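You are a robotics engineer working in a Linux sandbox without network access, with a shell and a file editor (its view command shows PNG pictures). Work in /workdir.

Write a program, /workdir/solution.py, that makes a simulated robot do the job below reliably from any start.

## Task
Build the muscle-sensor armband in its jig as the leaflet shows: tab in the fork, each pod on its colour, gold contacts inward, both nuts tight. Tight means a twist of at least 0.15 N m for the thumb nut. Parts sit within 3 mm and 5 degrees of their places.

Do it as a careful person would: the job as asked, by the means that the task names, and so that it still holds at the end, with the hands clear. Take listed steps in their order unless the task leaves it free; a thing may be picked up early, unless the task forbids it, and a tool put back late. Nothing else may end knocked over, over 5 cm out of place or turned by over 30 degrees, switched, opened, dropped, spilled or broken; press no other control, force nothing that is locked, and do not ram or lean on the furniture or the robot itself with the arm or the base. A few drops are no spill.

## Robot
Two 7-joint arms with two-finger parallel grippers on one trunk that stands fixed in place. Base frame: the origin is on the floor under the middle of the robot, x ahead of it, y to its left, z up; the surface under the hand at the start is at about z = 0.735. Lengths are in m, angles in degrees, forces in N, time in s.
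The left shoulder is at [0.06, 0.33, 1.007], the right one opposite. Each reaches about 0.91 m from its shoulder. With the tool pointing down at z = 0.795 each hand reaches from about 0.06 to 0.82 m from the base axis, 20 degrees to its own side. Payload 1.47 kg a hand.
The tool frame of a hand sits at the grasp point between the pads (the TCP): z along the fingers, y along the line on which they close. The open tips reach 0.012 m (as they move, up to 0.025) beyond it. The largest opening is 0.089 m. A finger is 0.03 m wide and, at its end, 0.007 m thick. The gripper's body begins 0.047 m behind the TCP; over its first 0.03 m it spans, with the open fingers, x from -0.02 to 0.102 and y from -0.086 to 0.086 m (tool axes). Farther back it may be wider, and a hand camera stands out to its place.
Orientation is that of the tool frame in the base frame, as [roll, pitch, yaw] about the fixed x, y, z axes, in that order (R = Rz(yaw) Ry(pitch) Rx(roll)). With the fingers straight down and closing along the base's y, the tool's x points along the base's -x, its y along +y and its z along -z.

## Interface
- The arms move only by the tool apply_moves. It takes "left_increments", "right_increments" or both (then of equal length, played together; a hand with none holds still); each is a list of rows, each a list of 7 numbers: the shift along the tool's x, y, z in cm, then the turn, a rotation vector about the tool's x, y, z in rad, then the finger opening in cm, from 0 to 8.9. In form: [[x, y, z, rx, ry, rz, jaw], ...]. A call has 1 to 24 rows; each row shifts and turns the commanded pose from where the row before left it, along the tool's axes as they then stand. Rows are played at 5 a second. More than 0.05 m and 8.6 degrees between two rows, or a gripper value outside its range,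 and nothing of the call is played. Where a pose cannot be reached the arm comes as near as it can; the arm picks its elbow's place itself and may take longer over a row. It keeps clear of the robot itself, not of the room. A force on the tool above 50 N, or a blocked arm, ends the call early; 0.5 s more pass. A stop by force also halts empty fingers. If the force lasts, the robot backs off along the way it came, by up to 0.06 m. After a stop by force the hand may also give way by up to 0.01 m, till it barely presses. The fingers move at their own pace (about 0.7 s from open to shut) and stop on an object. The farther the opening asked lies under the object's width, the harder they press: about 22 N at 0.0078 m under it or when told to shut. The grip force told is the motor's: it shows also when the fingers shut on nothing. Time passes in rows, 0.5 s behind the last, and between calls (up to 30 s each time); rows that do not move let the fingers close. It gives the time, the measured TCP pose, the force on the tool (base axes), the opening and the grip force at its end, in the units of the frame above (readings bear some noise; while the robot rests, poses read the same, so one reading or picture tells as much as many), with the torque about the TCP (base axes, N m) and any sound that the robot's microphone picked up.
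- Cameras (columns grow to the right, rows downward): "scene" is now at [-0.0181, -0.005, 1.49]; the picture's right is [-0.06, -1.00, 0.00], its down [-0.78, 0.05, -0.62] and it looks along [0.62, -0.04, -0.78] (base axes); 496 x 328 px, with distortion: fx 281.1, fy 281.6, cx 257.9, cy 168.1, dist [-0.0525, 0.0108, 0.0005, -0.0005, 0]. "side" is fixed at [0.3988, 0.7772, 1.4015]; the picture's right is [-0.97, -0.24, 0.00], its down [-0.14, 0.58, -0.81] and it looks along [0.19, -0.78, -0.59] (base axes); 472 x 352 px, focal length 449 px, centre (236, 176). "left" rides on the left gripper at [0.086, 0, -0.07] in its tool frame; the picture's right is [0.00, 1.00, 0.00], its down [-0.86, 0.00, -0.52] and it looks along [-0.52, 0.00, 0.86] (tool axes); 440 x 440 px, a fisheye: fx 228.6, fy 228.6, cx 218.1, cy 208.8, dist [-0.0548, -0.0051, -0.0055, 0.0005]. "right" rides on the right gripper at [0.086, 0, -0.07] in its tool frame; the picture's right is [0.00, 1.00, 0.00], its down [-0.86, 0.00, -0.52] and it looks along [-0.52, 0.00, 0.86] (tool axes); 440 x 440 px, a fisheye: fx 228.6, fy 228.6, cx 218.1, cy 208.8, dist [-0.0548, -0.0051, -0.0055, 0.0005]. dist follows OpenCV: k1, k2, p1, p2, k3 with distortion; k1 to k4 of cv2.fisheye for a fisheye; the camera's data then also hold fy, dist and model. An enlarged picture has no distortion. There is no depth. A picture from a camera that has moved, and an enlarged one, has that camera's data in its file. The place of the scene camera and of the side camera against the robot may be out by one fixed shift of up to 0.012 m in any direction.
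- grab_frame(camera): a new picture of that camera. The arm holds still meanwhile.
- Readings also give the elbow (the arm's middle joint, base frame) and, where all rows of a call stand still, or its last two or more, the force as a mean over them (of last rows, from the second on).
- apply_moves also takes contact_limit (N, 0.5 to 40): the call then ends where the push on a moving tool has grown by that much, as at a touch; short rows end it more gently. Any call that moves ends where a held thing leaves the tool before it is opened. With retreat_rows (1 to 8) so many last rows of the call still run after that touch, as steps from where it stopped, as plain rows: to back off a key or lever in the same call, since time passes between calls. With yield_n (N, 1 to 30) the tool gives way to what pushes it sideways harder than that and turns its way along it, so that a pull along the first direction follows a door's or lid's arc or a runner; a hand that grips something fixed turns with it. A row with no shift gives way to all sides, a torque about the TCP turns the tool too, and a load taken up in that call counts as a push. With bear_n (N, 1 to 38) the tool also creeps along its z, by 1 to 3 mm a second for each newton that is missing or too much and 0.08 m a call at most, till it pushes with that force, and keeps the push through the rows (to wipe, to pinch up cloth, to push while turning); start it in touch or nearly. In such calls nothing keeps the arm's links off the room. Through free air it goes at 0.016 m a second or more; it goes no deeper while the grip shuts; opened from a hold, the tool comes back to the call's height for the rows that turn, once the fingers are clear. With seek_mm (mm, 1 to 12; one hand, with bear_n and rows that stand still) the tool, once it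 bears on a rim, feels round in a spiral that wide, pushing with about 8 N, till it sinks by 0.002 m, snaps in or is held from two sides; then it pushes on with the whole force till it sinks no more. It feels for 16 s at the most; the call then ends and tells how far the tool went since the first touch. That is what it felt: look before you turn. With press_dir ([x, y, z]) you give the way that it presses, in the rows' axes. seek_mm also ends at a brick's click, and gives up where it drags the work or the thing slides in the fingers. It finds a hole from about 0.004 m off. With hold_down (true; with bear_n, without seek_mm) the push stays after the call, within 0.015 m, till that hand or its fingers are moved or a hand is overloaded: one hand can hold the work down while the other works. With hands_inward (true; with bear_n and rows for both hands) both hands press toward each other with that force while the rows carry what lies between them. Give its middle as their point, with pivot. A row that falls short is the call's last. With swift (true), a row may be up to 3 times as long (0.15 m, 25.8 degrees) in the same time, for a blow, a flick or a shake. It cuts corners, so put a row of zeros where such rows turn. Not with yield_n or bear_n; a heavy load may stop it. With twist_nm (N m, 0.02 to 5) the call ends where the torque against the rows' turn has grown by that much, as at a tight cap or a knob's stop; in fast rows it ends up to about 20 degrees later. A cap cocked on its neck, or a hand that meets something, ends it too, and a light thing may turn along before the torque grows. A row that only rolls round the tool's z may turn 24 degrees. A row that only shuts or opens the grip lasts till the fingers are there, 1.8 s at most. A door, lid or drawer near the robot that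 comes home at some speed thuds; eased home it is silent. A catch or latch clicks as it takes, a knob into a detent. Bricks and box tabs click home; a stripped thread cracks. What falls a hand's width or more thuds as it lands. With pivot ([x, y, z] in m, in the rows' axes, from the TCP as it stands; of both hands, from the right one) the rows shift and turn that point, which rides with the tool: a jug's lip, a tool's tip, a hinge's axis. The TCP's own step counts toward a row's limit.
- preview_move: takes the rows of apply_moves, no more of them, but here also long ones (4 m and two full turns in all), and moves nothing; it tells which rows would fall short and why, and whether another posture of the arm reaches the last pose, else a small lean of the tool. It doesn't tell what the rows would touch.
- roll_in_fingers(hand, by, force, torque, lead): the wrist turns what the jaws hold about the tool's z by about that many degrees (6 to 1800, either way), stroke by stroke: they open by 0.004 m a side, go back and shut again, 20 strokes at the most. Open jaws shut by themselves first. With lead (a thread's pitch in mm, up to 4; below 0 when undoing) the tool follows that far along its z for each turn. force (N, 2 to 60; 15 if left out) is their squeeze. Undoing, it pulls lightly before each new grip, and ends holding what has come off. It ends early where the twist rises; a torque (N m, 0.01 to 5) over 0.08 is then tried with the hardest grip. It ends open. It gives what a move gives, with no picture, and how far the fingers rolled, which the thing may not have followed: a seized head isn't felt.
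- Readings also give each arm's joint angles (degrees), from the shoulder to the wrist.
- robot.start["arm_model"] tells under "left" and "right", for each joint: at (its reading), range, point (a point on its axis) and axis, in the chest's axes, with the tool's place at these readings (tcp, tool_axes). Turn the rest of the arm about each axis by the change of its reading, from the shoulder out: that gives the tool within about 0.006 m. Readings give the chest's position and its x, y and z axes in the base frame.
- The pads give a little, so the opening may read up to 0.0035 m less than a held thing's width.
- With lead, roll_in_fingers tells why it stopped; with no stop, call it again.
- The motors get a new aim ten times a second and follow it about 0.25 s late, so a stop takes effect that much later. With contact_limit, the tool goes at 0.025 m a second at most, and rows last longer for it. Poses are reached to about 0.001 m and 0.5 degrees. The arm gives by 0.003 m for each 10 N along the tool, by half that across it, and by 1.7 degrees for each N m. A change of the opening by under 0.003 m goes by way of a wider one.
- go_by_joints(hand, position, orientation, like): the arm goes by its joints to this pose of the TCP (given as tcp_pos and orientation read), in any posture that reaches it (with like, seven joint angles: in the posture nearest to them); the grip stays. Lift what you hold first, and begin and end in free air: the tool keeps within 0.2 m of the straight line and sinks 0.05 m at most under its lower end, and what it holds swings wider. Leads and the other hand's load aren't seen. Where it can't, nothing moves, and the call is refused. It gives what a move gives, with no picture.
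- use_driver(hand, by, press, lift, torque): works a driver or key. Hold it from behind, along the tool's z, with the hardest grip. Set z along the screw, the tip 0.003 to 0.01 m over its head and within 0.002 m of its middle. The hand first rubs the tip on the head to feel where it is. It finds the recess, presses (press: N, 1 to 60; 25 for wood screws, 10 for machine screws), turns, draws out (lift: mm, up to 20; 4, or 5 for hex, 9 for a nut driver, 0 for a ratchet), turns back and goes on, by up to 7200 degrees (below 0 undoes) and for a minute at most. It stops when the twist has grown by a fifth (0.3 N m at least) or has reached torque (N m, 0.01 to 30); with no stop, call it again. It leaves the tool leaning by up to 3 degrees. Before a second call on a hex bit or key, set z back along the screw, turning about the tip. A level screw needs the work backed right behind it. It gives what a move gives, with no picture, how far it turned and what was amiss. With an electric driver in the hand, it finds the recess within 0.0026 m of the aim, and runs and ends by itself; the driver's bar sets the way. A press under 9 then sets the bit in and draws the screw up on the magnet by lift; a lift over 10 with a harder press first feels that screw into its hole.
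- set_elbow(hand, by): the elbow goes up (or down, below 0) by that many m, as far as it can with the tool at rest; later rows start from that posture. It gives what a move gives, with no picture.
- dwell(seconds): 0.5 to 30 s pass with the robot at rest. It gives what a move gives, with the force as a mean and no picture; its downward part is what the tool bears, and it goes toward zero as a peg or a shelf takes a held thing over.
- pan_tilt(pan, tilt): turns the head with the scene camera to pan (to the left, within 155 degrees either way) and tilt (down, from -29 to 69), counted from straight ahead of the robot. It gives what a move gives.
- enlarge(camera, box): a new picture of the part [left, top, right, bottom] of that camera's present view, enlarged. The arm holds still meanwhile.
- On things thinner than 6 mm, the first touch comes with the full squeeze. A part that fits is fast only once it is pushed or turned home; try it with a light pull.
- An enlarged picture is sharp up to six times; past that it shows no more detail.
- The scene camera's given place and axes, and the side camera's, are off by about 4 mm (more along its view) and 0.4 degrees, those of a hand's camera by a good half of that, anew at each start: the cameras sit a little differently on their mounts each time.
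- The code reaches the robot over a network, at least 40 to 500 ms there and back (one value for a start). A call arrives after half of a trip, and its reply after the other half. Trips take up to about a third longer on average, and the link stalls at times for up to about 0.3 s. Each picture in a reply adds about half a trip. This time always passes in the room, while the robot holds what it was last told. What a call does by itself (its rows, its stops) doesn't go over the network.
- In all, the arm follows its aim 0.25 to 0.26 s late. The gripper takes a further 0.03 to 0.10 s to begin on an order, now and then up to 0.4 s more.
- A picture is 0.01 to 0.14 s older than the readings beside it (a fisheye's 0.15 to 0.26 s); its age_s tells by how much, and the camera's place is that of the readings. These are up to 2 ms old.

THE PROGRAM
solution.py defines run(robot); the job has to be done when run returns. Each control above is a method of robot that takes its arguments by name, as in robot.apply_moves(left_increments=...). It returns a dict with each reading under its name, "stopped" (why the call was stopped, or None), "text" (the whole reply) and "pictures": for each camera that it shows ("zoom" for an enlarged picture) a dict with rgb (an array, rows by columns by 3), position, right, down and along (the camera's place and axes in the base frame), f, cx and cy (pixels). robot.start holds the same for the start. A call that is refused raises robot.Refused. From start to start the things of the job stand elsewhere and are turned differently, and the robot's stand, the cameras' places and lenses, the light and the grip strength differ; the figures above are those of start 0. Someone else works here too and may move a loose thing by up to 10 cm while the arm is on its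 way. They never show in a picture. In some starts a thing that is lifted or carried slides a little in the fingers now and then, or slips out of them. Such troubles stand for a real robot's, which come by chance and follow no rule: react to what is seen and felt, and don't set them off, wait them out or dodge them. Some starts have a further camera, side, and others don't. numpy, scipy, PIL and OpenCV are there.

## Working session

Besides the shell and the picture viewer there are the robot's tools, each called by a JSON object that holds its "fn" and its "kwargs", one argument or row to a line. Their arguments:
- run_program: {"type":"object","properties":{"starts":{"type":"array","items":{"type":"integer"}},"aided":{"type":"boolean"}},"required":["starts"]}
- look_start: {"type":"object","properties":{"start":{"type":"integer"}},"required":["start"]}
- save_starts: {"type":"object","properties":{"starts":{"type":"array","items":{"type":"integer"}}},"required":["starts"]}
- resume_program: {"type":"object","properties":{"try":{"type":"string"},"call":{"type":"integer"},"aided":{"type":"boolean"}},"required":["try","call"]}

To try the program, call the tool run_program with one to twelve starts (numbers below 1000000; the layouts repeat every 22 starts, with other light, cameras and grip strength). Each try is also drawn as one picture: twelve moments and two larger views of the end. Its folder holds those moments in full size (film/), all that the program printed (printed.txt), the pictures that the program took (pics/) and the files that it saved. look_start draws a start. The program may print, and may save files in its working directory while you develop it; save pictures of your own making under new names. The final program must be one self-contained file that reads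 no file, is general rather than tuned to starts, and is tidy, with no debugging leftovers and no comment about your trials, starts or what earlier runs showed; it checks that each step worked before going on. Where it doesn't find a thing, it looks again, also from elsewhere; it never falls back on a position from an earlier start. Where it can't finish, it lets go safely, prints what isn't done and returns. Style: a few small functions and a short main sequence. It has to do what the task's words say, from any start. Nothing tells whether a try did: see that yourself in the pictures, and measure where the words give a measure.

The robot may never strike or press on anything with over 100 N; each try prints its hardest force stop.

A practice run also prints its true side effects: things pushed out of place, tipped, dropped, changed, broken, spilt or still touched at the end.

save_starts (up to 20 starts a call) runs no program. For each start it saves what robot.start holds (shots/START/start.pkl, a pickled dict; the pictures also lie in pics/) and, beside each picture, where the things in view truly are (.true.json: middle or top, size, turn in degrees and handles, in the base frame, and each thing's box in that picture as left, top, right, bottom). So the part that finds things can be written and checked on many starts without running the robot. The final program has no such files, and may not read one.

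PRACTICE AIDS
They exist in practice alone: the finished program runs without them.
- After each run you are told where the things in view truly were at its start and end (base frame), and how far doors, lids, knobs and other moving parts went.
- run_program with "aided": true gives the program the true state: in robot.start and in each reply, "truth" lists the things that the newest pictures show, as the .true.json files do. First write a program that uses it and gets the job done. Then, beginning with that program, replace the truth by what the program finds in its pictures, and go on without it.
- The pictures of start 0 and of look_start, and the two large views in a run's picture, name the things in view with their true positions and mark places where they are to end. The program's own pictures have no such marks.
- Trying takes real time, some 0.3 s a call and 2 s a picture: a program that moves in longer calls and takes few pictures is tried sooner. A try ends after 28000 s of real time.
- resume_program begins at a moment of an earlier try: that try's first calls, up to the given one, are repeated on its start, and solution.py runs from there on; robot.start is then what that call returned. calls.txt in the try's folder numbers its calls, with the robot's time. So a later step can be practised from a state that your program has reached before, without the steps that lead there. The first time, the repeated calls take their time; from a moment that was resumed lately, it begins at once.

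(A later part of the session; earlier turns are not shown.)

```bash
cd /workdir; cat src/e_task.py; cat dev/hook.py; cat tools/mock.py; cat tools/lg.sh
```

```text
# ---------------------------------------------------------------- planning

def effort(cell, arm, T, gap, cloud, floor, lean, pivot, bound):
    """What a pose of the hand costs, and that pose leaned outward as far as the arm's reach needs."""
    axis, boxes = unit(np.cross(T[:3, 3] - arm.shoulder, Z)), hand_boxes(gap)
    for degrees in range(lean + 1):
        P = turned(T, about(axis, degrees), pivot)
        if min(arm.spare(P), arm.spare(raised(P, 0.06))) > 0:
            tilt, (mm, turning) = angle(P[:3, 2], -Z), distance(arm.aim, P)
            cost = tilt / 8 + degrees + mm / 300 + turning / 150
            room = clearance(boxes, P, cloud) if cost < bound and tilt < 65 and lowest(boxes, P) > floor + 0.001 else 0
            if room > 0.0003:
                cost += 0.006 / (room + 0.0005) + 100 * (0.02 - clearance(boxes, P, cell.clutter))
                q = arm.posture(P) if cost < bound else None
                if q is not None:
                    return cost + max(0, abs(q[6]) - 2.4) * 10, P
            break
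    return np.inf, None


def best_goal(cell, arm, part, grip, goals, bound=np.inf):
    """The cheapest goal for a part held in this grip: its cost, the goal and the hand's pose there."""
    best, cloud = (bound, None, None), cell.cloud(part)
    askew = part.screwed and (angle(grip.pose[:3, 2], -Z) > 4 or np.linalg.norm(grip.pose[:2, 3]) > 0.003)
    for goal in goals:
        if goal.cost < best[0] and not (askew and goal.seat):
            cost, T = effort(cell, arm, goal.pose @ grip.pose, grip.width + 0.005, cloud, cell.floor, goal.lean,
                             goal.pose[:3, 3], best[0] - goal.cost)
            if goal.cost + cost < best[0]:
                best = goal.cost + cost, goal, T
    return best


def plan(cell, part, goals):
    """The arm, the grip and the hand's pose that take the part to one of the goals most easily."""
    cloud, floor, best = cell.cloud(), part.cloud[:, 2].min(), (np.inf, None)
    cheapest = min(goal.cost for goal in goals)
    grips = sorted(part.grips, key=lambda grip: grip.cost + angle((part.pose @ grip.pose)[:3, 2], -Z) / 8)
    for grip, arm in itertools.product(grips, cell.arms):
        cost, T = effort(cell, arm, part.pose @ grip.pose, grip.width + 0.011, cloud, floor, 4, part.middle,
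                         best[0] - grip.cost - cheapest)
        if T is not None:
            rest, goal, _ = best_goal(cell, arm, part, grip, goals, best[0] - cost - grip.cost)
            if goal is not None:
                best = grip.cost + cost + rest, (arm, grip, T)
    return best[1]


def seat_goals(cell, part):
    base = cell.ring.pose if cell.ring.done else raised(cell.jig.pose, PLATE)
    return [Goal(base @ seat, 0, part.entry, part.lean, True) for seat in part.seats]


def spare_place(cell, part):
    """A free patch of the table, away from its edge and within reach of both hands."""
    grid, table = table_map(cell.overview, 'table')
    free = np.uint8(cv2.blur(table, (3, 3)) > 0.5)
    u, v = np.round((cell.cloud(part)[:, :2] - grid[0, 0, :2]) / 0.004).astype(int).T
    free[v.clip(0, len(free) - 1), u.clip(0, free.shape[1] - 1)] = free[:, 0] = 0
    room = cv2.distanceTransform(free, cv2.DIST_L2, 5) * 0.004 - part.shape.radius
    room = np.minimum(room, np.linalg.norm(grid - cell.jig.middle, axis=2) - 0.1 - part.shape.radius)
    off = np.linalg.norm((grid[..., :2] - [0.5, cell.jig.middle[1] / 2]) * [1.5, 0.5], axis=2)
    return grid.reshape(-1, 3)[(6 * np.minimum(room, 0.04) - off).argmax()]


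def spare_goals(cell, part):
    """Poses on the spare place: upright if that can be, else with the top toward the robot."""
    return [Goal(T, 50 if T[2, 2] > 0.9 else 100 + angle(T[:3, 2], -X) / 5, 0.006, 0, False)
            for T in resting(part.shape, spare_place(cell, part), cell.floor, part.rests, range(0, 360, 45))]


def gap_between(a, b):
    return cKDTree(a[:, :2]).query(b[::3, :2])[0].min()


def next_job(cell, part):
    """What to move next and where to: what stands by the jig or on the part, then the part itself,
    then what keeps the hands from these."""
    base = carry(cell.jig.pose, np.r_[disc(20, 0), disc(65, 0, sides=40), rect(16, 17, 0, y=-72.5)] / 1000)
    others = [p for p in cell.parts if p is not part and not p.done and p.pose is not None]
    first = [p for p in others if gap_between(base, p.cloud) < 0.025 and not (p.screwed and part.screwed)
             or gap_between(part.cloud, p.cloud) < 0.003 and p.small and p.middle[2] > part.pose[2, 3] + 0.004]
    wanted = [*sorted(first, key=lambda p: p.middle[0]), part]
    for mover in wanted + [p for p in others if any(gap_between(w.cloud, p.cloud) < 0.05 for w in wanted)]:
        goals = seat_goals(cell, part) * (mover is part) + spare_goals(cell, mover)
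        if plan(cell, mover, goals):
            return mover, goals
    for _ in cell.tour(cell.nearest_arm(part.middle), part.middle, 1):
        cell.inspect(cell.nearest_arm(part.middle), part)
    raise Trouble(f'no grip on the {part.name} is free')


# ---------------------------------------------------------------- handling

def hover(cell, arm, T, boxes):
    """The pose above this one in which the boxes pass over everything on the table."""
    return arm.within_reach(raised(T, max(0, cell.floor + 0.087 - lowest(boxes, T))))


def approach(cell, part, goals):
    """Takes a hand to above the part, ready to grip it."""
    way = plan(cell, part, goals)
    if way is None:
        raise Trouble(f'no grip on the {part.name} is free')
    arm, grip, T = way
    cell.go(arm, hover(cell, arm, T @ pose(-0.07 * Z), hand_boxes(grip.width)))
    arm.jaw = grip.width + 0.011
    return way


def pick(cell, part, goals):
    """Grips the part. Returns the arm and its grip."""
    arm, grip, T = approach(cell, part, goals)
    arm.move(arm.within_reach(T @ pose(-0.05 * Z)), step=0.01)
    if not arm.move(T, step=0.004, contact_limit=5):
        raise Trouble(f'the hand met something on its way to the {part.name}')
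    arm.set_jaw(grip.width - 0.009)
    arm.load = part, inv(arm.pose) @ part.pose
    check_hold(arm, part, grip)
    return arm, grip._replace(pose=inv(part.pose) @ arm.pose)


def load_box(part, hand):
    points = carry(inv(hand), part.shape.cloud)
    return np.array([np.c_[points.min(0), points.max(0)]])


def check_hold(arm, part, grip):
    if not -0.004 < arm.read('finger_gap') - grip.width < 0.003:
        raise Trouble(f'the {part.name} is not in the fingers')


def measure(cell, arm, part, grip):
    """The grip as the hand's camera shows it, for the part may have slid in the fingers."""
    check_hold(arm, part, grip)
    tool = arm.pose
    part.pose = tool @ inv(grip.pose)
    views, blockers = [arm.look(part.surroundings(0.008))], cell.blockers(part)
    T, merit, grade = locate(views, part.shape, [part.pose], 0.004, IN_HAND, blockers)
    guesses = [pose(slid * tool[:3, 2]) @ turned(part.pose, about(tool[:3, 1], a), carry(tool, 0.018 * Z))
               for a in range(-30, 31, 5) for slid in (0, 0.006)]
    other = locate(views, part.shape, guesses, 0.008, IN_HAND, blockers)
    if other[1] > merit + 0.1 * abs(merit):
        T, merit, grade = other
    if grade < POOR:
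        raise Trouble(f'the {part.name} has moved too far in the fingers')
    part.pose = T
    return grip._replace(pose=inv(T) @ tool)


def bring(cell, arm, part, grip, goals):
    """Carries the part to above the best goal that it can reach. Returns that goal, the hand's
    pose in it and the grip."""
    lifted = raised(arm.aim, 0.015)
    arm.move(lifted, hover(cell, arm, lifted, load_box(part, grip.pose)), step=0.015)
    check_hold(arm, part, grip)
    for trip in range(5):
        _, goal, T = best_goal(cell, arm, part, grip, goals)
        if goal is None:
            raise Trouble(f'the {part.name} cannot be set down as it is held')
        above = hover(cell, arm, T, load_box(part, grip.pose))
        if trip and max(distance(arm.aim, above)) < 15:
            arm.move(above)
            return goal, T, grip
        arm.travel(above, cell.cloud(part), load_box(part, grip.pose))
        grip = measure(cell, arm, part, grip)
    raise Trouble(f'the {part.name} does not get to its place')


def lower(arm, T, entry):
    """Goes down to a pose or to a touch before it. Tells how far the hand stayed above."""
    if arm.move(raised(T, entry), step=0.004, contact_limit=4):
        arm.move(raised(T, -0.002), step=0.001, contact_limit=4)
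    return (arm.pose - T)[2, 3]


def let_go(cell, arm):
    """Opens the fingers a little and takes the hand up."""
    if arm.load:
        arm.load = None
        arm.set_jaw(arm.read('finger_gap') + 0.005)
    back = arm.within_reach(arm.aim @ pose(-0.04 * Z))
    arm.move(back, hover(cell, arm, back @ pose(-0.03 * Z), hand_boxes(arm.jaw)), step=0.015)


def recover(cell, arm):
    """After trouble: puts down what the hand still holds, on a free patch, and takes the hand up."""
    if arm.load:
        part, held = arm.load
        if arm.holds_something():
            boxes = np.array([*hand_boxes(arm.jaw), *load_box(part, inv(held))])
            T = pose(spare_place(cell, part) - arm.aim[:3, :3] @ held[:3, 3], arm.aim[:3, :3])
            arm.move(hover(cell, arm, arm.aim, boxes), step=0.015)
            arm.travel(hover(cell, arm, T, boxes), cell.cloud(part), boxes[-1:])
            arm.move(raised(arm.aim, cell.floor - lowest(boxes[:-1], arm.aim)), step=0.002, contact_limit=3)
        part.pose = arm.pose @ held
        part.lose()
    let_go(cell, arm)


def tighten(arm, T):
    for _ in range(8):
        reply = arm.link('roll_in_fingers', hand=arm.name, by=1800, force=15, torque=0.25, lead=0.8)
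        if reply['stopped']:
            break
    arm.jaw, arm.aim = arm.read('finger_gap'), arm.pose


def is_seated(part, goals):
    return any(goal.seat and part.sits_at(goal.pose) for goal in goals) and not part.screwed


def transfer(cell, part, goals):
    """Takes a part to the best of the goals and looks at how it stands there."""
    cell.inspect(approach(cell, part, goals)[0], part)
    if is_seated(part, goals):
        part.done = True
        return
    arm, grip = pick(cell, part, goals)
    for shift in (0, 0, 0.0015, -0.0015):
        goal, T, grip = bring(cell, arm, part, grip, goals)
        screw = part.screwed and goal.seat
        left = lower(arm, T @ pose(shift * X), goal.entry)
        check_hold(arm, part, grip)
        if left < (0.0085 if screw else 0.005):
            break
    if screw:
        tighten(arm, T)
    let_go(cell, arm)
    part.pose = goal.pose
    cell.inspect(arm, part)
    part.done = goal.seat and part.sits_at(goal.pose)


def clear_hands(cell):
    """Empties both hands and takes them out of the way, as far as that can be done."""
    for arm, step in itertools.product(cell.arms, (recover, let_go)):
        try:
            if arm.load or max(distance(arm.pose, arm.home)) > 15:
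                step(cell, arm)
                cell.park(arm)
        except Trouble as trouble:
            print(f'While clearing the hands: {trouble}.')


def assemble(cell, part):
    for _ in range(10):
        try:
            cell.survey()
            if part.grade < FAIR:
                cell.seek(part)
            transfer(cell, *next_job(cell, part))
        except Trouble as trouble:
            print(f'Trying again: {trouble}.')
            clear_hands(cell)
        if part.done:
            return
    raise Trouble(f'the {part.name} does not go into its place')


def run(robot):
    cell = Cell(robot)
    try:
        cell.set_up()
        for part in cell.parts:
            assemble(cell, part)
        print('The armband is built.')
    except Trouble as trouble:
        print(f'Gave up: {trouble}. Not done:', ', '.join(p.name for p in cell.parts if not p.done))
    clear_hands(cell)


# ================================================================ DEV HOOK (not in the final file)
import time as _time, pickle as _pickle, sys as _sys, traceback as _tb
np.set_printoptions(suppress=True, precision=1, linewidth=220)
_log = open('log.txt', 'w'); _S = dict(n=0, link=None, t0=_time.time(), truth=[])
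def LOG(*a):
    t = _S['link'].now['time_s'] if _S['link'] else 0
    print('%6.1f' % t, *a, file=_log, flush=True)
def fmt(T):
    if T is None: return 'None'
    return '(%.1f %.1f %.1f|yaw %.1f tilt %.1f)' % (*(T[:3, 3] * 1000), np.degrees(np.arctan2(T[1, 0], T[0, 0])), min(angle(T[:3, 2], Z), angle(T[:3, 2], -Z)))
def diff(A, B):
    return 'd%s r%s' % ((A - B)[:3, 3] * 1000, np.degrees(rotvec(A[:3, :3] @ B[:3, :3].T)))
def wrap(owner, name):
    def deco(new):
        old = getattr(owner, name) if owner else globals()[name]
        def f(*a, **k): return new(old, *a, **k)
        setattr(owner, name, f) if owner else globals().__setitem__(name, f)
    return deco
def overlay(view, items, tag): return save(picture(view, items, 1), tag)
def picture(view, items, scale):
    im = cv2.resize((255 * (np.clip(view.rgb, 0, 255) / 255.) ** 0.8).astype('u1'), None, fx=scale, fy=scale, interpolation=cv2.INTER_CUBIC)
    for it in items:
        (_, uv, _, _), _ = view.outline(*it)
        for u in np.round((uv + 0.5) * scale - 0.5).astype(int): im[u[1]:u[1] + 2, u[0]:u[0] + 2] = (255, 0, 255)
    return im
def save(im, tag):
    _S['n'] += 1
    cv2.imwrite('o%03d_%s.jpg' % (_S['n'], tag.replace(' ', '')), im[..., ::-1], [1, 88])
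    return 'o%03d' % _S['n']
@wrap(Link, '__call__')
def _(old, self, control, **k):
    _S['link'] = self; _S['calls'] = _S.get('calls', 0) + 1
    r = old(self, control, **k)
    if r.get('truth'): _S['truth'] = r['truth']
    if control in ('roll_in_fingers',) or r['stopped']:
        LOG('   call', _S['calls'], control, {a: b for a, b in k.items() if 'incr' not in a}, 'stopped:', r['stopped'], '|', ' / '.join(l for l in r['text'].split('\n') if not l.startswith(('left_', 'right_', 'chest', 'head', 'time'))))
    return r
@wrap(Arm, 'move')
def _(old, self, *path, **k):
    r = old(self, *path, **k)
    LOG('     move', _S['calls'], self.name, len(path), k, fmt(self.pose), diff(self.pose, path[-1]), 'F', self.read('force'), 'gap %.1f' % (self.read('finger_gap') * 1000), self.read('grasp_force'), 'ey %.2f q3 %.0f q7 %.0f' % (self.read('elbow')[1], self.read('joint angles')[2], self.read('joint angles')[6]), '' if r else 'STOP')
    return r
@wrap(Arm, 'jump')
def _(old, self, T):
    old(self, T); LOG('     jump', _S['calls'], self.name, fmt(T), diff(self.pose, T), 'elbow', self.read('elbow'))
@wrap(None, 'locate')
def _(old, views, shape, guesses, radius, slack, blockers=(), tries=4):
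    r = old(views, shape, guesses, radius, slack, blockers, tries)
    _S['last'] = views, shape, r, blockers, guesses
    _S.setdefault('all', []).append((r, guesses)); del _S['all'][:-5]
    return r
def keep(tag, T=None):
    views, shape, (T1, merit, grade), blockers, guesses = _S['last']
    T = T1 if T is None else T
    ims = [picture(v, [(shape, T, blockers)], 1) for v in views]
    h = max(i.shape[0] for i in ims)
    name = save(np.hstack([np.pad(i, ((0, h - i.shape[0]), (0, 0), (0, 0))) for i in ims]), tag)
    if KEEP: _pickle.dump(dict(views=[dict(told=v.told, f=v.f, centre=v.centre, hands=v.hands, rgb=np.clip(v.rgb, 0, 255).astype('u1')) for v in views], mount=views[0].camera.mount, T=T, blockers=blockers, guesses=_S['all'][0][1], tag=tag, colour=shape.colour), open(name + '.pkl', 'wb'))
    return '%s %s %s' % (name, ' '.join('g%.2f m%.0f' % (r[2], r[1]) for r, _ in _S['all']), fmt(T))
@wrap(Cell, 'inspect')
def _(old, self, arm, part):
    before = part.pose; _S['all'] = []
    try: old(self, arm, part)
    finally: LOG('  inspect', part.name, keep('inspect_' + part.name), diff(_S['last'][2][0], before))
@wrap(None, 'measure')
def _(old, cell, arm, part, grip):
    _S['last'] = None; _S['all'] = []
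    try:
        r = old(cell, arm, part, grip)
    finally:
        if _S['last']: LOG('  measure', part.name, keep('held_' + part.name, part.pose), 'in tool', diff(inv(arm.pose) @ part.pose, inv(grip.pose)))
    return r
def dump(cell):
    things = [cell.jig, cell.leaflet, *cell.parts]
    start = {k: v for k, v in cell.link.robot.start.items() if k != 'truth'} if 'start' not in _S else _S['start']
    start = dict(start, pictures={k: dict(p, rgb=np.zeros(p['rgb'].shape[:2], bool)) for k, p in start['pictures'].items()})
    _pickle.dump(dict(calls=_S['calls'], start=start, now={k: v for k, v in cell.link.now.items() if k != 'pictures'}, things=[(t.pose, t.grade, t.done, t.last_at, t.not_at) for t in things],
        arms=[(a.aim, a.jaw, a.camera.mount) for a in cell.arms], rest=(cell.head.mount, cell.head_pose, cell.floor, cell.wall, cell.clutter)), open('state_%04d.pkl' % _S['calls'], 'wb'))
def restore(robot, path):
    d = _pickle.load(open(path, 'rb')); _S['calls'] = d['calls']; _S['start'] = d['start']
    class R: start = d['start']
    cell = Cell(R); cell.link.robot = robot; cell.link.now.update(d['now']); _S['link'] = cell.link
    for t, v in zip([cell.jig, cell.leaflet, *cell.parts], d['things']): t.pose, t.grade, t.done, t.last_at, t.not_at = v
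    for a, v in zip(cell.arms, d['arms']): a.aim, a.jaw, a.camera.mount = v
    cell.head.mount, cell.head_pose, cell.floor, cell.wall, cell.clutter = d['rest']
    return cell
@wrap(Cell, 'survey')
def _(old, self):
    dump(self); LOG('state', _S['calls'])
    before = {p.name: p.pose for p in self.parts}; t = _time.time()
    old(self)
    LOG('survey', overlay(self.overview, [(t.shape, t.pose) for t in self.known()], 'survey'), 'real %.0f' % (_time.time() - t), 'total %.0f' % (_time.time() - _S['t0']))
    for p in self.parts:
        if p.pose is not before[p.name] or p.pose is None: LOG('  found', p.name, '%.2f' % p.grade, fmt(p.pose))
@wrap(Cell, 'calibrate')
def _(old, self, arm, *a):
    views = []; look = arm.look
    arm.look = lambda *b: views.append(look(*b)) or views[-1]
    try: old(self, arm, *a)
    finally:
        del arm.look
        m = arm.camera.mount
        LOG('calibrate', arm.name, fmt(self.jig.pose), 'mount', m[:3, 3] * 1000, np.degrees(rotvec(m[:3, :3])).round(2).tolist(), [(overlay(v, [(self.jig.shape, self.jig.pose)], 'cal'), '%.2f' % judge(v, self.jig.shape, self.jig.pose)[1]) for v in views], 'leaflet', fmt(self.leaflet.pose))
        if KEEP: _pickle.dump([dict(told=v.told, f=v.f, centre=v.centre, rgb=v.rgb.astype('u1'), mount=m, J=self.jig.pose) for v in views], open('cal_%s.pkl' % arm.name, 'wb'))
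@wrap(None, 'plan')
def _(old, cell, part, goals):
    t = _time.time(); r = old(cell, part, goals)
    LOG('  plan', part.name, r and (r[0].name, fmt(r[1].pose), r[1].width, fmt(r[2])), 'real %.1f' % (_time.time() - t))
    return r
@wrap(None, 'lower')
def _(old, *a):
    r = old(*a); LOG('  lower: left %.1f' % (r * 1000)); return r
@wrap(None, 'transfer')
def _(old, cell, part, goals):
    LOG('TRANSFER', part.name, 'seat' if goals[0].seat else 'aside', fmt(part.pose))
    try: old(cell, part, goals)
    except Trouble as e:
        LOG('TROUBLE', e); raise
    LOG('RESULT', part.name, 'done' if part.done else 'not seated', fmt(part.pose))
@wrap(None, 'run')
def _(old, robot):
    try: old(robot)
    except Exception: LOG(_tb.format_exc()); raise
    LOG('END real %.0f' % (_time.time() - _S['t0']))
@wrap(Cell, 'seek')
def _(old, self, part):
    LOG('SEEK', part.name, part.grade, fmt(part.pose), part.last_at)
    try: old(self, part)
    finally: LOG('  sought', '%.2f' % part.grade, fmt(part.pose))
KEEP = True
# planner-only simulation: true poses, perfect motion
exec(open('tools/lib.py').read())
for f in sorted(glob.glob('src/*.py')): exec(open(f).read())
PREP=pickle.load(open('v/prep.pkl','rb'))
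names='red orange yellow green blue purple white black'.split()
class Robot:
    Refused=ValueError
    def __init__(s,start): s.start=start; s.r=dict(start,stopped=None); s.hold=None; s.t=0
    def set(s,h,T,jaw=None):
        s.r[h+'_tcp_pos']=T[:3,3]; s.r[h+'_orientation']=Rotation.from_matrix(T[:3,:3]).as_euler('xyz',degrees=True)
        arm=s.cell.arms[h=='right']; q=arm.posture(T)
        if q is not None: s.r[h+'_joint angles']=np.degrees(q)
        if jaw is not None:
            old=s.r[h+'_finger_gap']; s.r[h+'_finger_gap']=jaw+0.009 if jaw<0.018 and s.cell.arms[h=='right'].jaw<0.018 else jaw
        return dict(s.r)
    def apply_moves(s,**k):
        for h in('left','right'):
            if h+'_increments' in k:
                arm=s.cell.arms[h=='right']; T=arm.pose
                for r in k[h+'_increments']:
                    T=T@pose(np.array(r[:3])/100,turn(r[3:6])); s.t+=0.2
                    c=clearance(hand_boxes(max(r[6]/100,0.017))[2:],T,s.cell.leaflet.cloud)
                    if c<0.003 or arm.spare(T)<-0.003: print('    !! leaflet %.1f spare %.1f'%(c*1000,arm.spare(T)*1000),T[:3,3])
                s.t+=0.7
                return s.set(h,T,r[6]/100)
    def go_by_joints(s,hand,position,orientation,like): s.t+=3; return s.set(hand,pose(position,Rotation.from_euler('xyz',orientation,degrees=True).as_matrix()))
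    def roll_in_fingers(s,**k): return dict(s.r,stopped='x')
Cell.survey=lambda s:[s.park(a) for a in s.arms]
Cell.inspect=lambda s,a,p:None
def measure(cell,arm,part,grip): part.pose=arm.pose@inv(grip.pose); return grip
_plan=plan
def plan(cell,part,goals):
    t=time.time(); r=_plan(cell,part,goals); cell.last=r,time.time()-t; return r
_tr=transfer
def transfer(cell,part,goals):
    p=part.middle; _tr(cell,part,goals); (arm,g,T),t=cell.last
    print('  %-11s %s -> %s %-5s w%.0f gtilt %.0f tilt %.0f c%.1f  %.1fs'%(part.name,p[:2],'SEAT' if part.done else part.middle[:2],arm.name,g.width*1000,angle(g.pose[:3,2],-Z),angle(T[:3,2],-Z),g.cost,t))
def setup(s):
    robot=Robot(pickle.load(open(f'shots/{s}/start.pkl','rb'))); cell=Cell(robot); robot.cell=cell; P=PREP[s]; J=P['J']; L=P['L']
    d=pickle.load(open(f'runs/006_start{s}/tiles.pkl','rb')); v=stitch(cell.head,d['tiles']); cell.head.mount=P['mount']; cell.overview=v
    if s==1:
        J2=pose([0.704,0.1,TABLE],J[:3,:3]); L=J2@inv(J)@L; cell.head.mount=inv(v.told)@J2@inv(J)@v.pose; J=J2
    cell.jig.pose=J; cell.head.look=lambda *a:v; cell.head_pose=v.told; cell.find_obstacles(); cell.leaflet.pose=L@pose(-0.004*Y); print('wall',cell.wall[0,1],'clutter',len(cell.clutter))
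    if 0: pass
    T=truth(s); by={p.name:p for p in cell.parts}
    for c,t in zip(names,[t for t in T if t['name']=='sensor pod']):
        p=by[c+' pod']
        if t['tilt']<5: p.pose=pose([*t['centre'][:2],t['foot_top_z'][0]],about(Z,t['yaw']+180))@pose([0,0.001,0])
        else: p.pose=locate([v],p.shape,resting(p.shape,np.array(t['centre']),t['foot_top_z'][0],LYING,range(0,360,15)),0.01,ON_FLOOR)[0]
    for n,t in zip(('first nut','second nut'),[t for t in T if t['name']=='thumb nut']): by[n].pose=pose([*t['centre'][:2],t['foot_top_z'][0]])
    for t in T:
        if 'ring' in t['name']:
            p=by[t['name']]; p.pose=locate([v],p.shape,resting(p.shape,np.array(t['centre']),TABLE,UPRIGHT,p.yaws),0.02,ON_FLOOR)[0]
    for p in cell.parts: p.grade=1
    for a in cell.arms: a.jump(a.home)
    return robot,cell
if __name__=='__main__':
  for s in map(int,sys.argv[1:]):
    robot,cell=setup(s); print('start',s,cell.jig.pose[:3,3],[len(list(cell.poses_to_look_from(a,cell.jig.middle,0.27))) for a in cell.arms])
    try:
        for p in cell.parts: assemble(cell,p)
    except Trouble as e: print('FAIL',e)
    print('time',robot.t); sys.stdout.flush()
#!/bin/bash
# lg.sh run_folder [from_time to_time]: log without plain moves
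awk -v a=${2:-0} -v b=${3:-99999} '($1+0>=a && $1+0<=b)' runs/$1/log.txt | grep -v "^ *[0-9.]*      move .*[0-9] $" | grep -v "      jump\| state \|call .* apply_moves {'contact_limit'" | cut -c1-${W:-210}
```

```bash
cd /workdir; W=230 tools/lg.sh 013_start4 | head -150; cat runs/013_start4/printed.txt
```

```text
  53.3 calibrate left (656.0 99.9 735.0|yaw -89.9 tilt 0.0) mount [ 2.  -0.2  2.9] [0.04, 0.06, -0.09] [('o001', '0.69'), ('o002', '0.69'), ('o003', '0.50'), ('o004', '0.51'), ('o005', '0.58'), ('o006', '0.56')] leaflet (814.2 71.
  90.9 calibrate right (656.0 99.9 735.0|yaw -89.9 tilt 0.0) mount [ 1.5  2.1 -0.9] [0.0, 0.26, -0.09] [('o007', '0.53'), ('o008', '0.54'), ('o009', '0.60'), ('o010', '0.62')] leaflet (808.9 76.0 734.9|yaw -91.2 tilt 0.4)
 102.9 survey o011 real 333 total 502
 102.9   found pod ring 0.84 (631.1 284.9 735.0|yaw -69.0 tilt 0.0)
 102.9   found green pod 0.75 (704.2 494.9 735.0|yaw 33.0 tilt 0.0)
 102.9   found yellow pod 0.84 (561.3 69.4 743.0|yaw 31.5 tilt 0.0)
 102.9   found orange pod 0.92 (633.6 -291.3 735.0|yaw 107.0 tilt 0.0)
 102.9   found red pod 0.88 (766.3 1.3 735.0|yaw 53.7 tilt 0.0)
 102.9   found black pod 0.62 (608.0 -353.0 735.0|yaw -30.8 tilt 0.0)
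 102.9   found white pod 0.64 (693.2 103.1 743.0|yaw -54.6 tilt 0.0)
 102.9   found purple pod 0.89 (500.7 202.6 735.0|yaw 66.3 tilt 0.0)
 102.9   found blue pod 0.77 (474.2 -255.3 735.0|yaw -136.4 tilt 0.0)
 102.9   found top ring 0.95 (642.7 -61.5 735.0|yaw 27.2 tilt 0.0)
 102.9   found first nut 0.84 (815.1 -260.5 735.0|yaw -0.4 tilt 0.0)
 102.9   found second nut 0.93 (475.8 -123.6 735.0|yaw 1.3 tilt 0.0)
 102.9   plan yellow pod ('right', '(0.0 -0.9 50.0|yaw -0.0 tilt 0.0)', 0.0168, '(561.8 68.6 793.0|yaw 31.5 tilt 0.0)') real 2.9
 102.9 TRANSFER yellow pod aside (561.3 69.4 743.0|yaw 31.5 tilt 0.0)
 102.9   plan yellow pod ('right', '(0.0 -0.9 50.0|yaw -0.0 tilt 0.0)', 0.0168, '(561.8 68.6 793.0|yaw 31.5 tilt 0.0)') real 3.0
 143.4   inspect yellow pod o012 g0.71 m79 (560.9 69.5 743.6|yaw 33.3 tilt 0.4) d[-0.4  0.1  0.5] r[-0.2  0.4  1.8]
 143.4   plan yellow pod ('right', '(0.0 -0.9 50.0|yaw -0.0 tilt 0.0)', 0.0168, '(561.7 68.9 793.6|yaw 33.3 tilt 0.4)') real 0.8
 160.3   measure yellow pod o013 g0.74 m102 g0.74 m102 (489.7 49.0 820.7|yaw 47.0 tilt 2.4) in tool d[-0.9  0.7  1.6] r[-0.6  2.6 -2.2]
 170.2   lower: left -0.3
 179.3   inspect yellow pod o014 g0.81 m94 (490.9 51.4 735.2|yaw 42.5 tilt 0.1) d[0.9 1.4 0.2] r[ 0.  -0.1 -2.5]
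 179.3 RESULT yellow pod not seated (490.9 51.4 735.2|yaw 42.5 tilt 0.1)
 186.4 survey o015 real 17 total 608
 186.4   plan white pod ('left', '(0.0 -0.9 50.0|yaw 90.0 tilt 0.0)', 0.026, '(692.5 102.6 793.0|yaw 35.4 tilt 0.0)') real 1.0
 186.4 TRANSFER white pod aside (693.2 103.1 743.0|yaw -54.6 tilt 0.0)
 186.4   plan white pod ('left', '(0.0 -0.9 50.0|yaw 90.0 tilt 0.0)', 0.026, '(692.5 102.6 793.0|yaw 35.4 tilt 0.0)') real 1.0
 203.2   inspect white pod o016 g0.68 m77 (692.6 102.9 742.6|yaw -54.1 tilt 0.1) d[-0.6 -0.2 -0.4] r[-0.1 -0.   0.5]
 203.2   plan white pod ('left', '(0.0 -0.9 50.0|yaw 90.0 tilt 0.0)', 0.026, '(691.8 102.4 792.6|yaw 35.9 tilt 0.1)') real 1.2
 221.0   measure white pod o017 g0.73 m100 g0.70 m97 (497.3 -30.7 820.6|yaw -45.5 tilt 1.5) in tool d[-1.   0.1  1.4] r[0.2 1.5 0.4]
 230.6   lower: left -1.6
 239.9   inspect white pod o018 g0.88 m113 (499.4 -29.6 734.6|yaw -44.7 tilt 0.1) d[ 1.4  0.4 -0.5] r[-0.1  0.1  0.3]
 239.9 RESULT white pod not seated (499.4 -29.6 734.6|yaw -44.7 tilt 0.1)
 247.6 survey o019 real 42 total 725
 247.6   plan pod ring ('left', '(42.9 -31.2 27.5|yaw 54.0 tilt 0.0)', 0.0185, '(617.5 233.7 762.5|yaw -15.0 tilt 0.0)') real 0.9
 247.6 TRANSFER pod ring seat (631.1 284.9 735.0|yaw -69.0 tilt 0.0)
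 247.6   plan pod ring ('left', '(42.9 -31.2 27.5|yaw 54.0 tilt 0.0)', 0.0185, '(617.5 233.7 762.5|yaw -15.0 tilt 0.0)') real 0.7
 263.9   inspect pod ring o020 g0.62 m561 (630.9 285.0 734.9|yaw -69.0 tilt 0.1) d[-0.2  0.1 -0.2] r[ 0.   0.1 -0. ]
 263.9   plan pod ring ('left', '(42.9 -31.2 27.5|yaw 54.0 tilt 0.0)', 0.0185, '(617.2 233.8 762.4|yaw -15.0 tilt 0.1)') real 0.3
 283.9   measure pod ring o021 g0.77 m668 g0.77 m668 (657.3 99.5 821.3|yaw -90.8 tilt 0.0) in tool d[ 1.4 -0.6  0.1] r[ 0.  -0.   1.1]
 296.7   lower: left -0.3
 306.1   inspect pod ring o022 g0.62 m549 (655.6 100.0 742.5|yaw -89.8 tilt 0.3) d[-0.4  0.  -0.5] r[0.2 0.1 0.1]
 306.1 RESULT pod ring done (655.6 100.0 742.5|yaw -89.8 tilt 0.3)
 316.7 survey o023 real 18 total 820
 316.7   plan green pod ('left', '(0.0 -0.9 50.0|yaw -0.0 tilt 0.0)', 0.0168, '(704.7 494.2 785.0|yaw 33.0 tilt 0.0)') real 0.8
 316.7 TRANSFER green pod seat (704.2 494.9 735.0|yaw 33.0 tilt 0.0)
 316.7   plan green pod ('left', '(0.0 -0.9 50.0|yaw -0.0 tilt 0.0)', 0.0168, '(704.7 494.2 785.0|yaw 33.0 tilt 0.0)') real 1.0
 331.9   inspect green pod o024 g0.76 m83 (704.5 494.1 735.1|yaw 33.1 tilt 1.6) d[ 0.3 -0.9  0.1] r[-1.2  1.   0.1]
 331.9   plan green pod ('left', '(0.0 -0.9 50.0|yaw -0.0 tilt 0.0)', 0.0168, '(705.8 494.4 785.1|yaw 33.1 tilt 1.6)') real 0.9
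 348.3   measure green pod o025 g0.73 m98 g0.73 m98 (687.6 142.1 820.7|yaw -32.8 tilt 3.1) in tool d[0.8 0.3 1.4] r[ 0.2  3.2 -2.8]
 358.8   lower: left 0.2
 368.0   inspect green pod o026 g0.76 m87 (686.6 142.5 743.6|yaw -37.9 tilt 0.2) d[ 0.  -0.4  0.2] r[-0.3  0.1 -2.1]
 368.0 RESULT green pod done (686.6 142.5 743.6|yaw -37.9 tilt 0.2)
 375.9 survey o027 real 17 total 913
 375.9   plan yellow pod ('left', '(4.0 -0.9 50.0|yaw -0.0 tilt 0.0)', 0.0168, '(494.4 53.5 785.2|yaw 42.5 tilt 0.1)') real 3.6
 375.9 TRANSFER yellow pod seat (490.9 51.4 735.2|yaw 42.5 tilt 0.1)
 375.9   plan yellow pod ('left', '(4.0 -0.9 50.0|yaw -0.0 tilt 0.0)', 0.0168, '(494.4 53.5 785.2|yaw 42.5 tilt 0.1)') real 3.3
 396.5   inspect yellow pod o028 g0.81 m93 (490.9 51.1 734.9|yaw 42.7 tilt 0.3) d[-0.  -0.3 -0.3] r[-0.3  0.3  0.2]
 396.5   plan yellow pod ('left', '(4.0 -0.9 50.0|yaw -0.0 tilt 0.0)', 0.0168, '(494.6 53.4 784.9|yaw 42.7 tilt 0.3)') real 4.4
 417.1   measure yellow pod o029 g0.61 m74 g0.61 m77 (706.5 116.7 821.9|yaw -71.9 tilt 1.2) in tool d[ 0.7 -0.6  0.3] r[ 0.2  1.5 -0. ]
 427.4   lower: left 0.4
 436.2   inspect yellow pod o030 g0.74 m84 (706.0 117.7 742.6|yaw -71.8 tilt 0.6) d[ 0.   1.1 -0.6] r[-0.8 -0.2 -0. ]
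 436.2 RESULT yellow pod done (706.0 117.7 742.6|yaw -71.8 tilt 0.6)
 443.3 survey o031 real 13 total 1005
 443.3   plan orange pod ('right', '(7.5 -0.9 48.5|yaw 180.0 tilt 15.0)', 0.0168, '(632.3 -283.9 783.5|yaw -73.0 tilt 15.0)') real 3.2
 443.3 TRANSFER orange pod seat (633.6 -291.3 735.0|yaw 107.0 tilt 0.0)
 443.3   plan orange pod ('right', '(7.5 -0.9 48.5|yaw 180.0 tilt 15.0)', 0.0168, '(632.3 -283.9 783.5|yaw -73.0 tilt 15.0)') real 3.4
 463.7   inspect orange pod o032 g0.81 m81 (631.9 -291.0 735.0|yaw 105.4 tilt 0.5) d[-1.7  0.3 -0. ] r[-0.5 -0.  -1.6]
 463.7   plan orange pod ('right', '(7.5 -0.9 48.5|yaw 180.0 tilt 15.0)', 0.0168, '(630.7 -283.1 783.4|yaw -74.6 tilt 15.5)') real 3.0
 483.6   measure orange pod o033 g0.77 m87 g0.76 m86 (707.1 83.6 824.7|yaw -108.0 tilt 0.8) in tool d[-0.3  0.8  0.4] r[-0.1  0.5  0.1]
 494.1      move 237 right 1 {'step': 0.001, 'contact_limit': 4} (703.3 78.3 794.1|yaw 72.4 tilt 14.8) d[0.5 0.5 2.8] r[0.  0.1 0.2] F [-1.2, -0.1, 0.4] gap 16.9 22.4 ey -0.19 q3 1 q7 -47 STOP
 494.1   lower: left 0.8
 503.2   inspect orange pod o034 g0.77 m68 (707.0 84.8 744.8|yaw -107.3 tilt 0.4) d[1.  1.  1.7] r[-0.6 -0.2  0.5]
 503.2 RESULT orange pod done (707.0 84.8 744.8|yaw -107.3 tilt 0.4)
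 509.9 survey o035 real 13 total 1096
 509.9   plan red pod ('left', '(0.0 2.7 49.5|yaw -90.0 tilt 15.0)', 0.026, '(764.1 2.9 784.5|yaw -36.3 tilt 15.0)') real 2.3
 509.9 TRANSFER red pod seat (766.3 1.3 735.0|yaw 53.7 tilt 0.0)
 509.9   plan red pod ('left', '(0.0 2.7 49.5|yaw -90.0 tilt 15.0)', 0.026, '(764.1 2.9 784.5|yaw -36.3 tilt 15.0)') real 3.2
 528.2   inspect red pod o036 g0.81 m94 (765.5 1.1 734.6|yaw 55.8 tilt 0.4) d[-0.8 -0.2 -0.4] r[0.2 0.4 2.1]
 528.2   plan red pod ('left', '(0.0 2.7 49.5|yaw -90.0 tilt 15.0)', 0.026, '(763.6 2.5 784.2|yaw -34.1 tilt 14.6)') real 1.9
 547.1   measure red pod o037 g0.65 m103 g0.65 m103 (489.5 53.4 822.8|yaw 45.0 tilt 1.1) in tool d[-0.6  0.2  1.2] r[-0.2  1.   0. ]
 556.6   lower: left -1.8
 565.6   inspect red pod o038 g0.78 m90 (490.1 53.9 734.8|yaw 45.5 tilt 0.2) d[ 0.1 -0.1 -0.2] r[0.1 0.2 0.5]
 565.6 RESULT red pod not seated (490.1 53.9 734.8|yaw 45.5 tilt 0.2)
 571.5 survey o039 real 12 total 1178
 571.5   plan red pod ('left', '(0.0 -0.9 50.0|yaw 180.0 tilt 0.0)', 0.0168, '(490.9 53.2 784.8|yaw -134.5 tilt 0.2)') real 1.8
 571.5 TRANSFER red pod seat (490.1 53.9 734.8|yaw 45.5 tilt 0.2)
 571.5   plan red pod ('left', '(0.0 -0.9 50.0|yaw 180.0 tilt 0.0)', 0.0168, '(490.9 53.2 784.8|yaw -134.5 tilt 0.2)') real 1.8
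 588.7   inspect red pod o040 g0.85 m103 (490.5 54.2 734.3|yaw 45.3 tilt 0.3) d[ 0.4  0.3 -0.5] r[-0.2 -0.5 -0.2]
 588.7   plan red pod ('left', '(0.0 -0.9 50.0|yaw 180.0 tilt 0.0)', 0.0168, '(490.9 53.7 784.3|yaw -134.7 tilt 0.3)') real 1.2
 607.6   measure red pod o041 g0.71 m83 g0.72 m91 (687.8 57.1 821.1|yaw -144.2 tilt 1.7) in tool d[1.  0.8 0.6] r[-0.5  1.8  0.2]
 617.2   lower: left 0.1
 626.1   inspect red pod o042 g0.75 m75 (687.7 56.8 743.6|yaw -143.8 tilt 0.3) d[ 0.8 -0.4  0.5] r[-0.5  0.1 -0. ]
 626.1 RESULT red pod done (687.7 56.8 743.6|yaw -143.8 tilt 0.3)
 632.3 survey o043 real 16 total 1269
 632.3   plan black pod ('right', '(0.0 -0.9 50.0|yaw -0.0 tilt 0.0)', 0.0168, '(607.5 -353.7 785.0|yaw -30.8 tilt 0.0)') real 1.1
 632.3 TRANSFER black pod seat (608.0 -353.0 735.0|yaw -30.8 tilt 0.0)
 632.3   plan black pod ('right', '(0.0 -0.9 50.0|yaw -0.0 tilt 0.0)', 0.0168, '(607.5 -353.7 785.0|yaw -30.8 tilt 0.0)') real 2.0
 646.4   inspect black pod o044 g0.68 m72 (605.4 -354.0 735.1|yaw 143.3 tilt 0.9) d[-2.6 -1.   0.1] r[  0.6   1.2 174.1]
 646.4   plan black pod ('right', '(0.0 -0.9 50.0|yaw 180.0 tilt 0.0)', 0.0168, '(606.3 -352.6 785.1|yaw -36.7 tilt 0.9)') real 0.8
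 663.9   measure black pod o045 g0.73 m82 g0.74 m85 (623.9 56.4 818.4|yaw 144.9 tilt 1.7) in tool d[-0.8  0.1  3.6] r[-0.4  1.9 -0.5]
 673.7      move 336 right 1 {'step': 0.001, 'contact_limit': 4} (626.6 56.4 803.1|yaw -36.3 tilt 2.2) d[-0.1  0.7  8.1] r[ 0.2 -0.1 -0.1] F [-1.1, 0.1, -0.6] gap 16.6 22.4 ey -0.18 q3 1 q7 69 STOP
 673.7   lower: left 6.1
 677.0   measure black pod o046 g0.76 m91 g0.76 m91 (624.5 58.0 822.6|yaw 144.0 tilt 0.3) in tool d[ 0.4 -0.2  0.5] r[-0.   0.2  0.1]
 687.7      move 342 right 1 {'step': 0.001, 'contact_limit': 4} (626.1 56.6 797.7|yaw -36.3 tilt 2.2) d[-0.   1.2  2.5] r[ 0.  -0.2 -0.2] F [-1.4, 0.1, 0.6] gap 16.6 22.0 ey -0.18 q3 1 q7 69 STOP
 687.7   lower: left 0.5
 696.7   inspect black pod o047 g0.69 m71 (626.0 56.4 744.4|yaw 144.4 tilt 2.0) d[ 1.4 -0.6  1.3] r[-1.7 -1.5  0.1]
 696.7 RESULT black pod done (626.0 56.4 744.4|yaw 144.4 tilt 2.0)
 703.8 survey o048 real 15 total 1396
 703.8   plan white pod ('right', '(4.0 -0.9 50.0|yaw -0.0 tilt 0.0)', 0.0168, '(501.7 -33.0 784.6|yaw -44.7 tilt 0.1)') real 3.2
 703.8 TRANSFER white pod seat (499.4 -29.6 734.6|yaw -44.7 tilt 0.1)
 703.8   plan white pod ('right', '(4.0 -0.9 50.0|yaw -0.0 tilt 0.0)', 0.0168, '(501.7 -33.0 784.6|yaw -44.7 tilt 0.1)') real 2.7
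 723.7   inspect white pod o049 g0.68 m76 (499.1 -29.0 735.1|yaw -44.9 tilt 0.4) d[-0.3  0.7  0.6] r[-0.1 -0.3 -0.2]
 723.7   plan white pod ('right', '(4.0 -0.9 50.0|yaw -0.0 tilt 0.0)', 0.0168, '(501.1 -32.2 785.2|yaw -44.9 tilt 0.4)') real 2.4
 744.8   measure white pod o050 g0.73 m97 g0.73 m100 (605.8 83.8 822.0|yaw 107.9 tilt 1.2) in tool d[-0.   0.9  0.2] r[-0.2  1.   0.3]
 755.5      move 375 right 1 {'step': 0.001, 'contact_limit': 4} (603.9 88.2 794.8|yaw 108.6 tilt 0.9) d[-0.3  0.5  3. ] r[-0.1  0.   0.1] F [0.4, -0.8, 0.4] gap 16.8 23.9 ey -0.16 q3 2 q7 -70 STOP
 755.5   lower: left 1.0
 764.6   inspect white pod o051 g0.85 m103 (605.0 83.7 744.1|yaw 108.7 tilt 0.1) d[-0.2  0.3  0.8] r[-0.3  0.   0.4]
 764.6 RESULT white pod done (605.0 83.7 744.1|yaw 108.7 tilt 0.1)
 774.2 survey o052 real 16 total 1513
 774.2   plan purple pod ('left', '(0.0 -0.9 50.0|yaw -0.0 tilt 0.0)', 0.0168, '(501.5 202.3 785.0|yaw 66.3 tilt 0.0)') real 2.2
 774.2 TRANSFER purple pod seat (500.7 202.6 735.0|yaw 66.3 tilt 0.0)
 774.2   plan purple pod ('left', '(0.0 -0.9 50.0|yaw -0.0 tilt 0.0)', 0.0168, '(501.5 202.3 785.0|yaw 66.3 tilt 0.0)') real 2.2
 791.8   inspect purple pod o053 g0.76 m88 (500.4 202.8 734.9|yaw 66.9 tilt 0.4) d[-0.2  0.2 -0.1] r[-0.4 -0.   0.7]
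 791.8   plan purple pod ('left', '(0.0 -0.9 50.0|yaw -0.0 tilt 0.0)', 0.0168, '(501.2 202.9 784.9|yaw 66.9 tilt 0.4)') real 1.1
 810.0   measure purple pod o054 g0.81 m117 g0.81 m118 (605.0 115.9 818.6|yaw 71.8 tilt 1.5) in tool d[-0.6  0.9  3.7] r[-0.1  1.4  0.1]
 821.4   lower: left -0.5
 830.7   inspect purple pod o055 g0.77 m90 (604.9 116.1 743.4|yaw 72.0 tilt 0.5) d[-0.2 -0.1  0. ] r[-0.7  0.1 -0.2]
 830.7 RESULT purple pod done (604.9 116.1 743.4|yaw 72.0 tilt 0.5)
 837.6 survey o056 real 16 total 1620
 837.6   plan blue pod ('left', '(0.0 -0.9 50.0|yaw -0.0 tilt 0.0)', 0.0168, '(473.4 -254.4 785.0|yaw -136.4 tilt 1.0)') real 2.5
 837.6 TRANSFER blue pod seat (474.2 -255.3 735.0|yaw -136.4 tilt 0.0)
 837.6   plan blue pod ('left', '(0.0 -0.9 50.0|yaw -0.0 tilt 0.0)', 0.0168, '(473.4 -254.4 785.0|yaw -136.4 tilt 1.0)') real 2.4
 854.3   inspect blue pod o057 g0.76 m89 (474.1 -255.5 734.1|yaw -137.9 tilt 0.3) d[-0.2 -0.2 -1. ] r[-0.2 -0.2 -1.5]
 854.3   plan blue pod ('left', '(0.0 -0.9 50.0|yaw -0.0 tilt 0.0)', 0.0168, '(473.3 -254.7 784.0|yaw -137.9 tilt 0.3)') real 1.7
 874.4   measure blue pod o058 g0.77 m115 g0.78 m115 (626.3 142.1 822.4|yaw 36.6 tilt 1.4) in tool d[ 1.   1.1 -0.1] r[-0.8  1.2 -0.7]
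 884.1      move 441 left 1 {'step': 0.001, 'contact_limit': 4} (625.1 141.8 797.3|yaw 36.1 tilt 1.7) d[ 0.3 -0.7  5. ] r[0.  0.  0.3] F [-0.3, -0.7, 0.0] gap 16.8 22.1 ey 0.26 q3 -0 q7 54 STOP
 884.1   lower: left 3.0
 893.3   inspect blue pod o059 g0.71 m76 (624.1 143.8 743.9|yaw 36.0 tilt 0.9) d[-0.2  1.   0.4] r[ 0.3  0.6 -0.3]
 893.3 RESULT blue pod done (624.1 143.8 743.9|yaw 36.0 tilt 0.9)
 899.9 survey o060 real 15 total 1706
 899.9   plan top ring ('left', '(-42.9 31.2 27.5|yaw 54.0 tilt 0.0)', 0.0185, '(590.3 -53.4 762.5|yaw 81.2 tilt 0.0)') real 0.9
 899.9 TRANSFER top ring seat (642.7 -61.5 735.0|yaw 27.2 tilt 0.0)
 899.9   plan top ring ('left', '(-42.9 31.2 27.5|yaw 54.0 tilt 0.0)', 0.0185, '(590.3 -53.4 762.5|yaw 81.2 tilt 0.0)') real 0.9
 914.4   inspect top ring o061 g0.89 m509 (641.8 -61.4 735.0|yaw 27.2 tilt 0.4) d[-0.9  0.1 -0.1] r[-0.4 -0.1 -0. ]
 914.4   plan top ring ('left', '(-42.9 31.2 27.5|yaw 54.0 tilt 0.0)', 0.0185, '(589.4 -53.1 762.3|yaw 81.2 tilt 0.4)') real 0.6
 931.1    call 469 go_by_joints {'hand': 'left', 'position': [0.6863847471445832, 0.14266032341660093, 0.8512625465378582], 'like': [16.678550580992532, 42.987776011259555, 0.0, 74.13404484452991, 0.013563299919529516, 63.05735919
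 931.1 TROUBLE the left arm was stopped on its way
 932.1      move 470 left 1 {} (658.3 67.2 852.0|yaw 7.4 tilt 0.4) d[-1.7 -3.4  0.3] r[-0.2  0.1 -0.3] F [0.1, 0.2, -0.5] gap 14.7 0.0 ey 0.24 q3 0 q7 31 STOP
Trying again: the left arm was stopped on its way.
The armband is built.
```

```bash
cd /workdir; ls runs/013_start4 | head -30; ls runs/013_start4/film; cat dev/x5.py
```

```text
cal_left.pkl
cal_right.pkl
calls.txt
film
film.png
log.txt
o001_cal.jpg
o002_cal.jpg
o003_cal.jpg
o004_cal.jpg
o005_cal.jpg
o006_cal.jpg
o007_cal.jpg
o008_cal.jpg
o009_cal.jpg
o010_cal.jpg
o011_survey.jpg
o012.pkl
o012_inspect_yellowpod.jpg
o013.pkl
o013_held_yellowpod.jpg
o014.pkl
o014_inspect_yellowpod.jpg
o015_survey.jpg
o016.pkl
o016_inspect_whitepod.jpg
o017.pkl
o017_held_whitepod.jpg
o018.pkl
o018_inspect_whitepod.jpg
00_0s.png
01_39s.png
02_91s.png
03_159s.png
04_223s.png
05_325s.png
06_459s.png
07_634s.png
08_893s.png
09_1055s.png
10_1286s.png
11_1462s.png

def run(robot):
    cell = restore(robot, '/workdir/runs/013_start4/state_0146.pkl')
    cell.look_over_table()
    part = cell.parts[1]; goals = seat_goals(cell, part)
    cell.inspect(approach(cell, part, goals)[0], part)
    arm, grip = pick(cell, part, goals)
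    goal, T, grip = bring(cell, arm, part, grip, goals)
    R = goal.pose[:3, :3]
    for dx, dy in [(0, 4), (0, 3), (0, 2.3), (0, 1.6), (0, -4), (0, -3), (0, -2.3), (0, -1.6), (4, 0), (3, 0), (2.3, 0), (1.6, 0), (-4, 0), (-3, 0), (-2.3, 0), (-1.6, 0), (0, 0)]:
        P = pose(R @ [dx / 1000, dy / 1000, 0]) @ T
        out = []
        arm.move(raised(arm.aim, max(0, (raised(T, goal.entry) - arm.aim)[2, 3])), step=0.002)
        arm.move(raised(P, goal.entry), step=0.004, contact_limit=4)
        out.append('entry %s' % (R.T @ (arm.pose - T)[:3, 3] * 1000))
        for limit in (3, 8, 15):
            arm.move(raised(P, -0.002 - limit * 0.0002), step=0.001, contact_limit=limit)
            out.append('| %d: %s F %s' % (limit, R.T @ (arm.pose - T)[:3, 3] * 1000, R.T @ arm.read('force')))
            if (arm.pose - T)[2, 3] < 0.0015: break
        print(dx, dy, *out)
        if dx == 0 and dy in (1.6, -1.6) or dy == 0 and dx in (1.6, -1.6):
            arm.move(raised(arm.aim, 0.014), step=0.002)
            goal, T, grip = bring(cell, arm, part, grip, goals)
```

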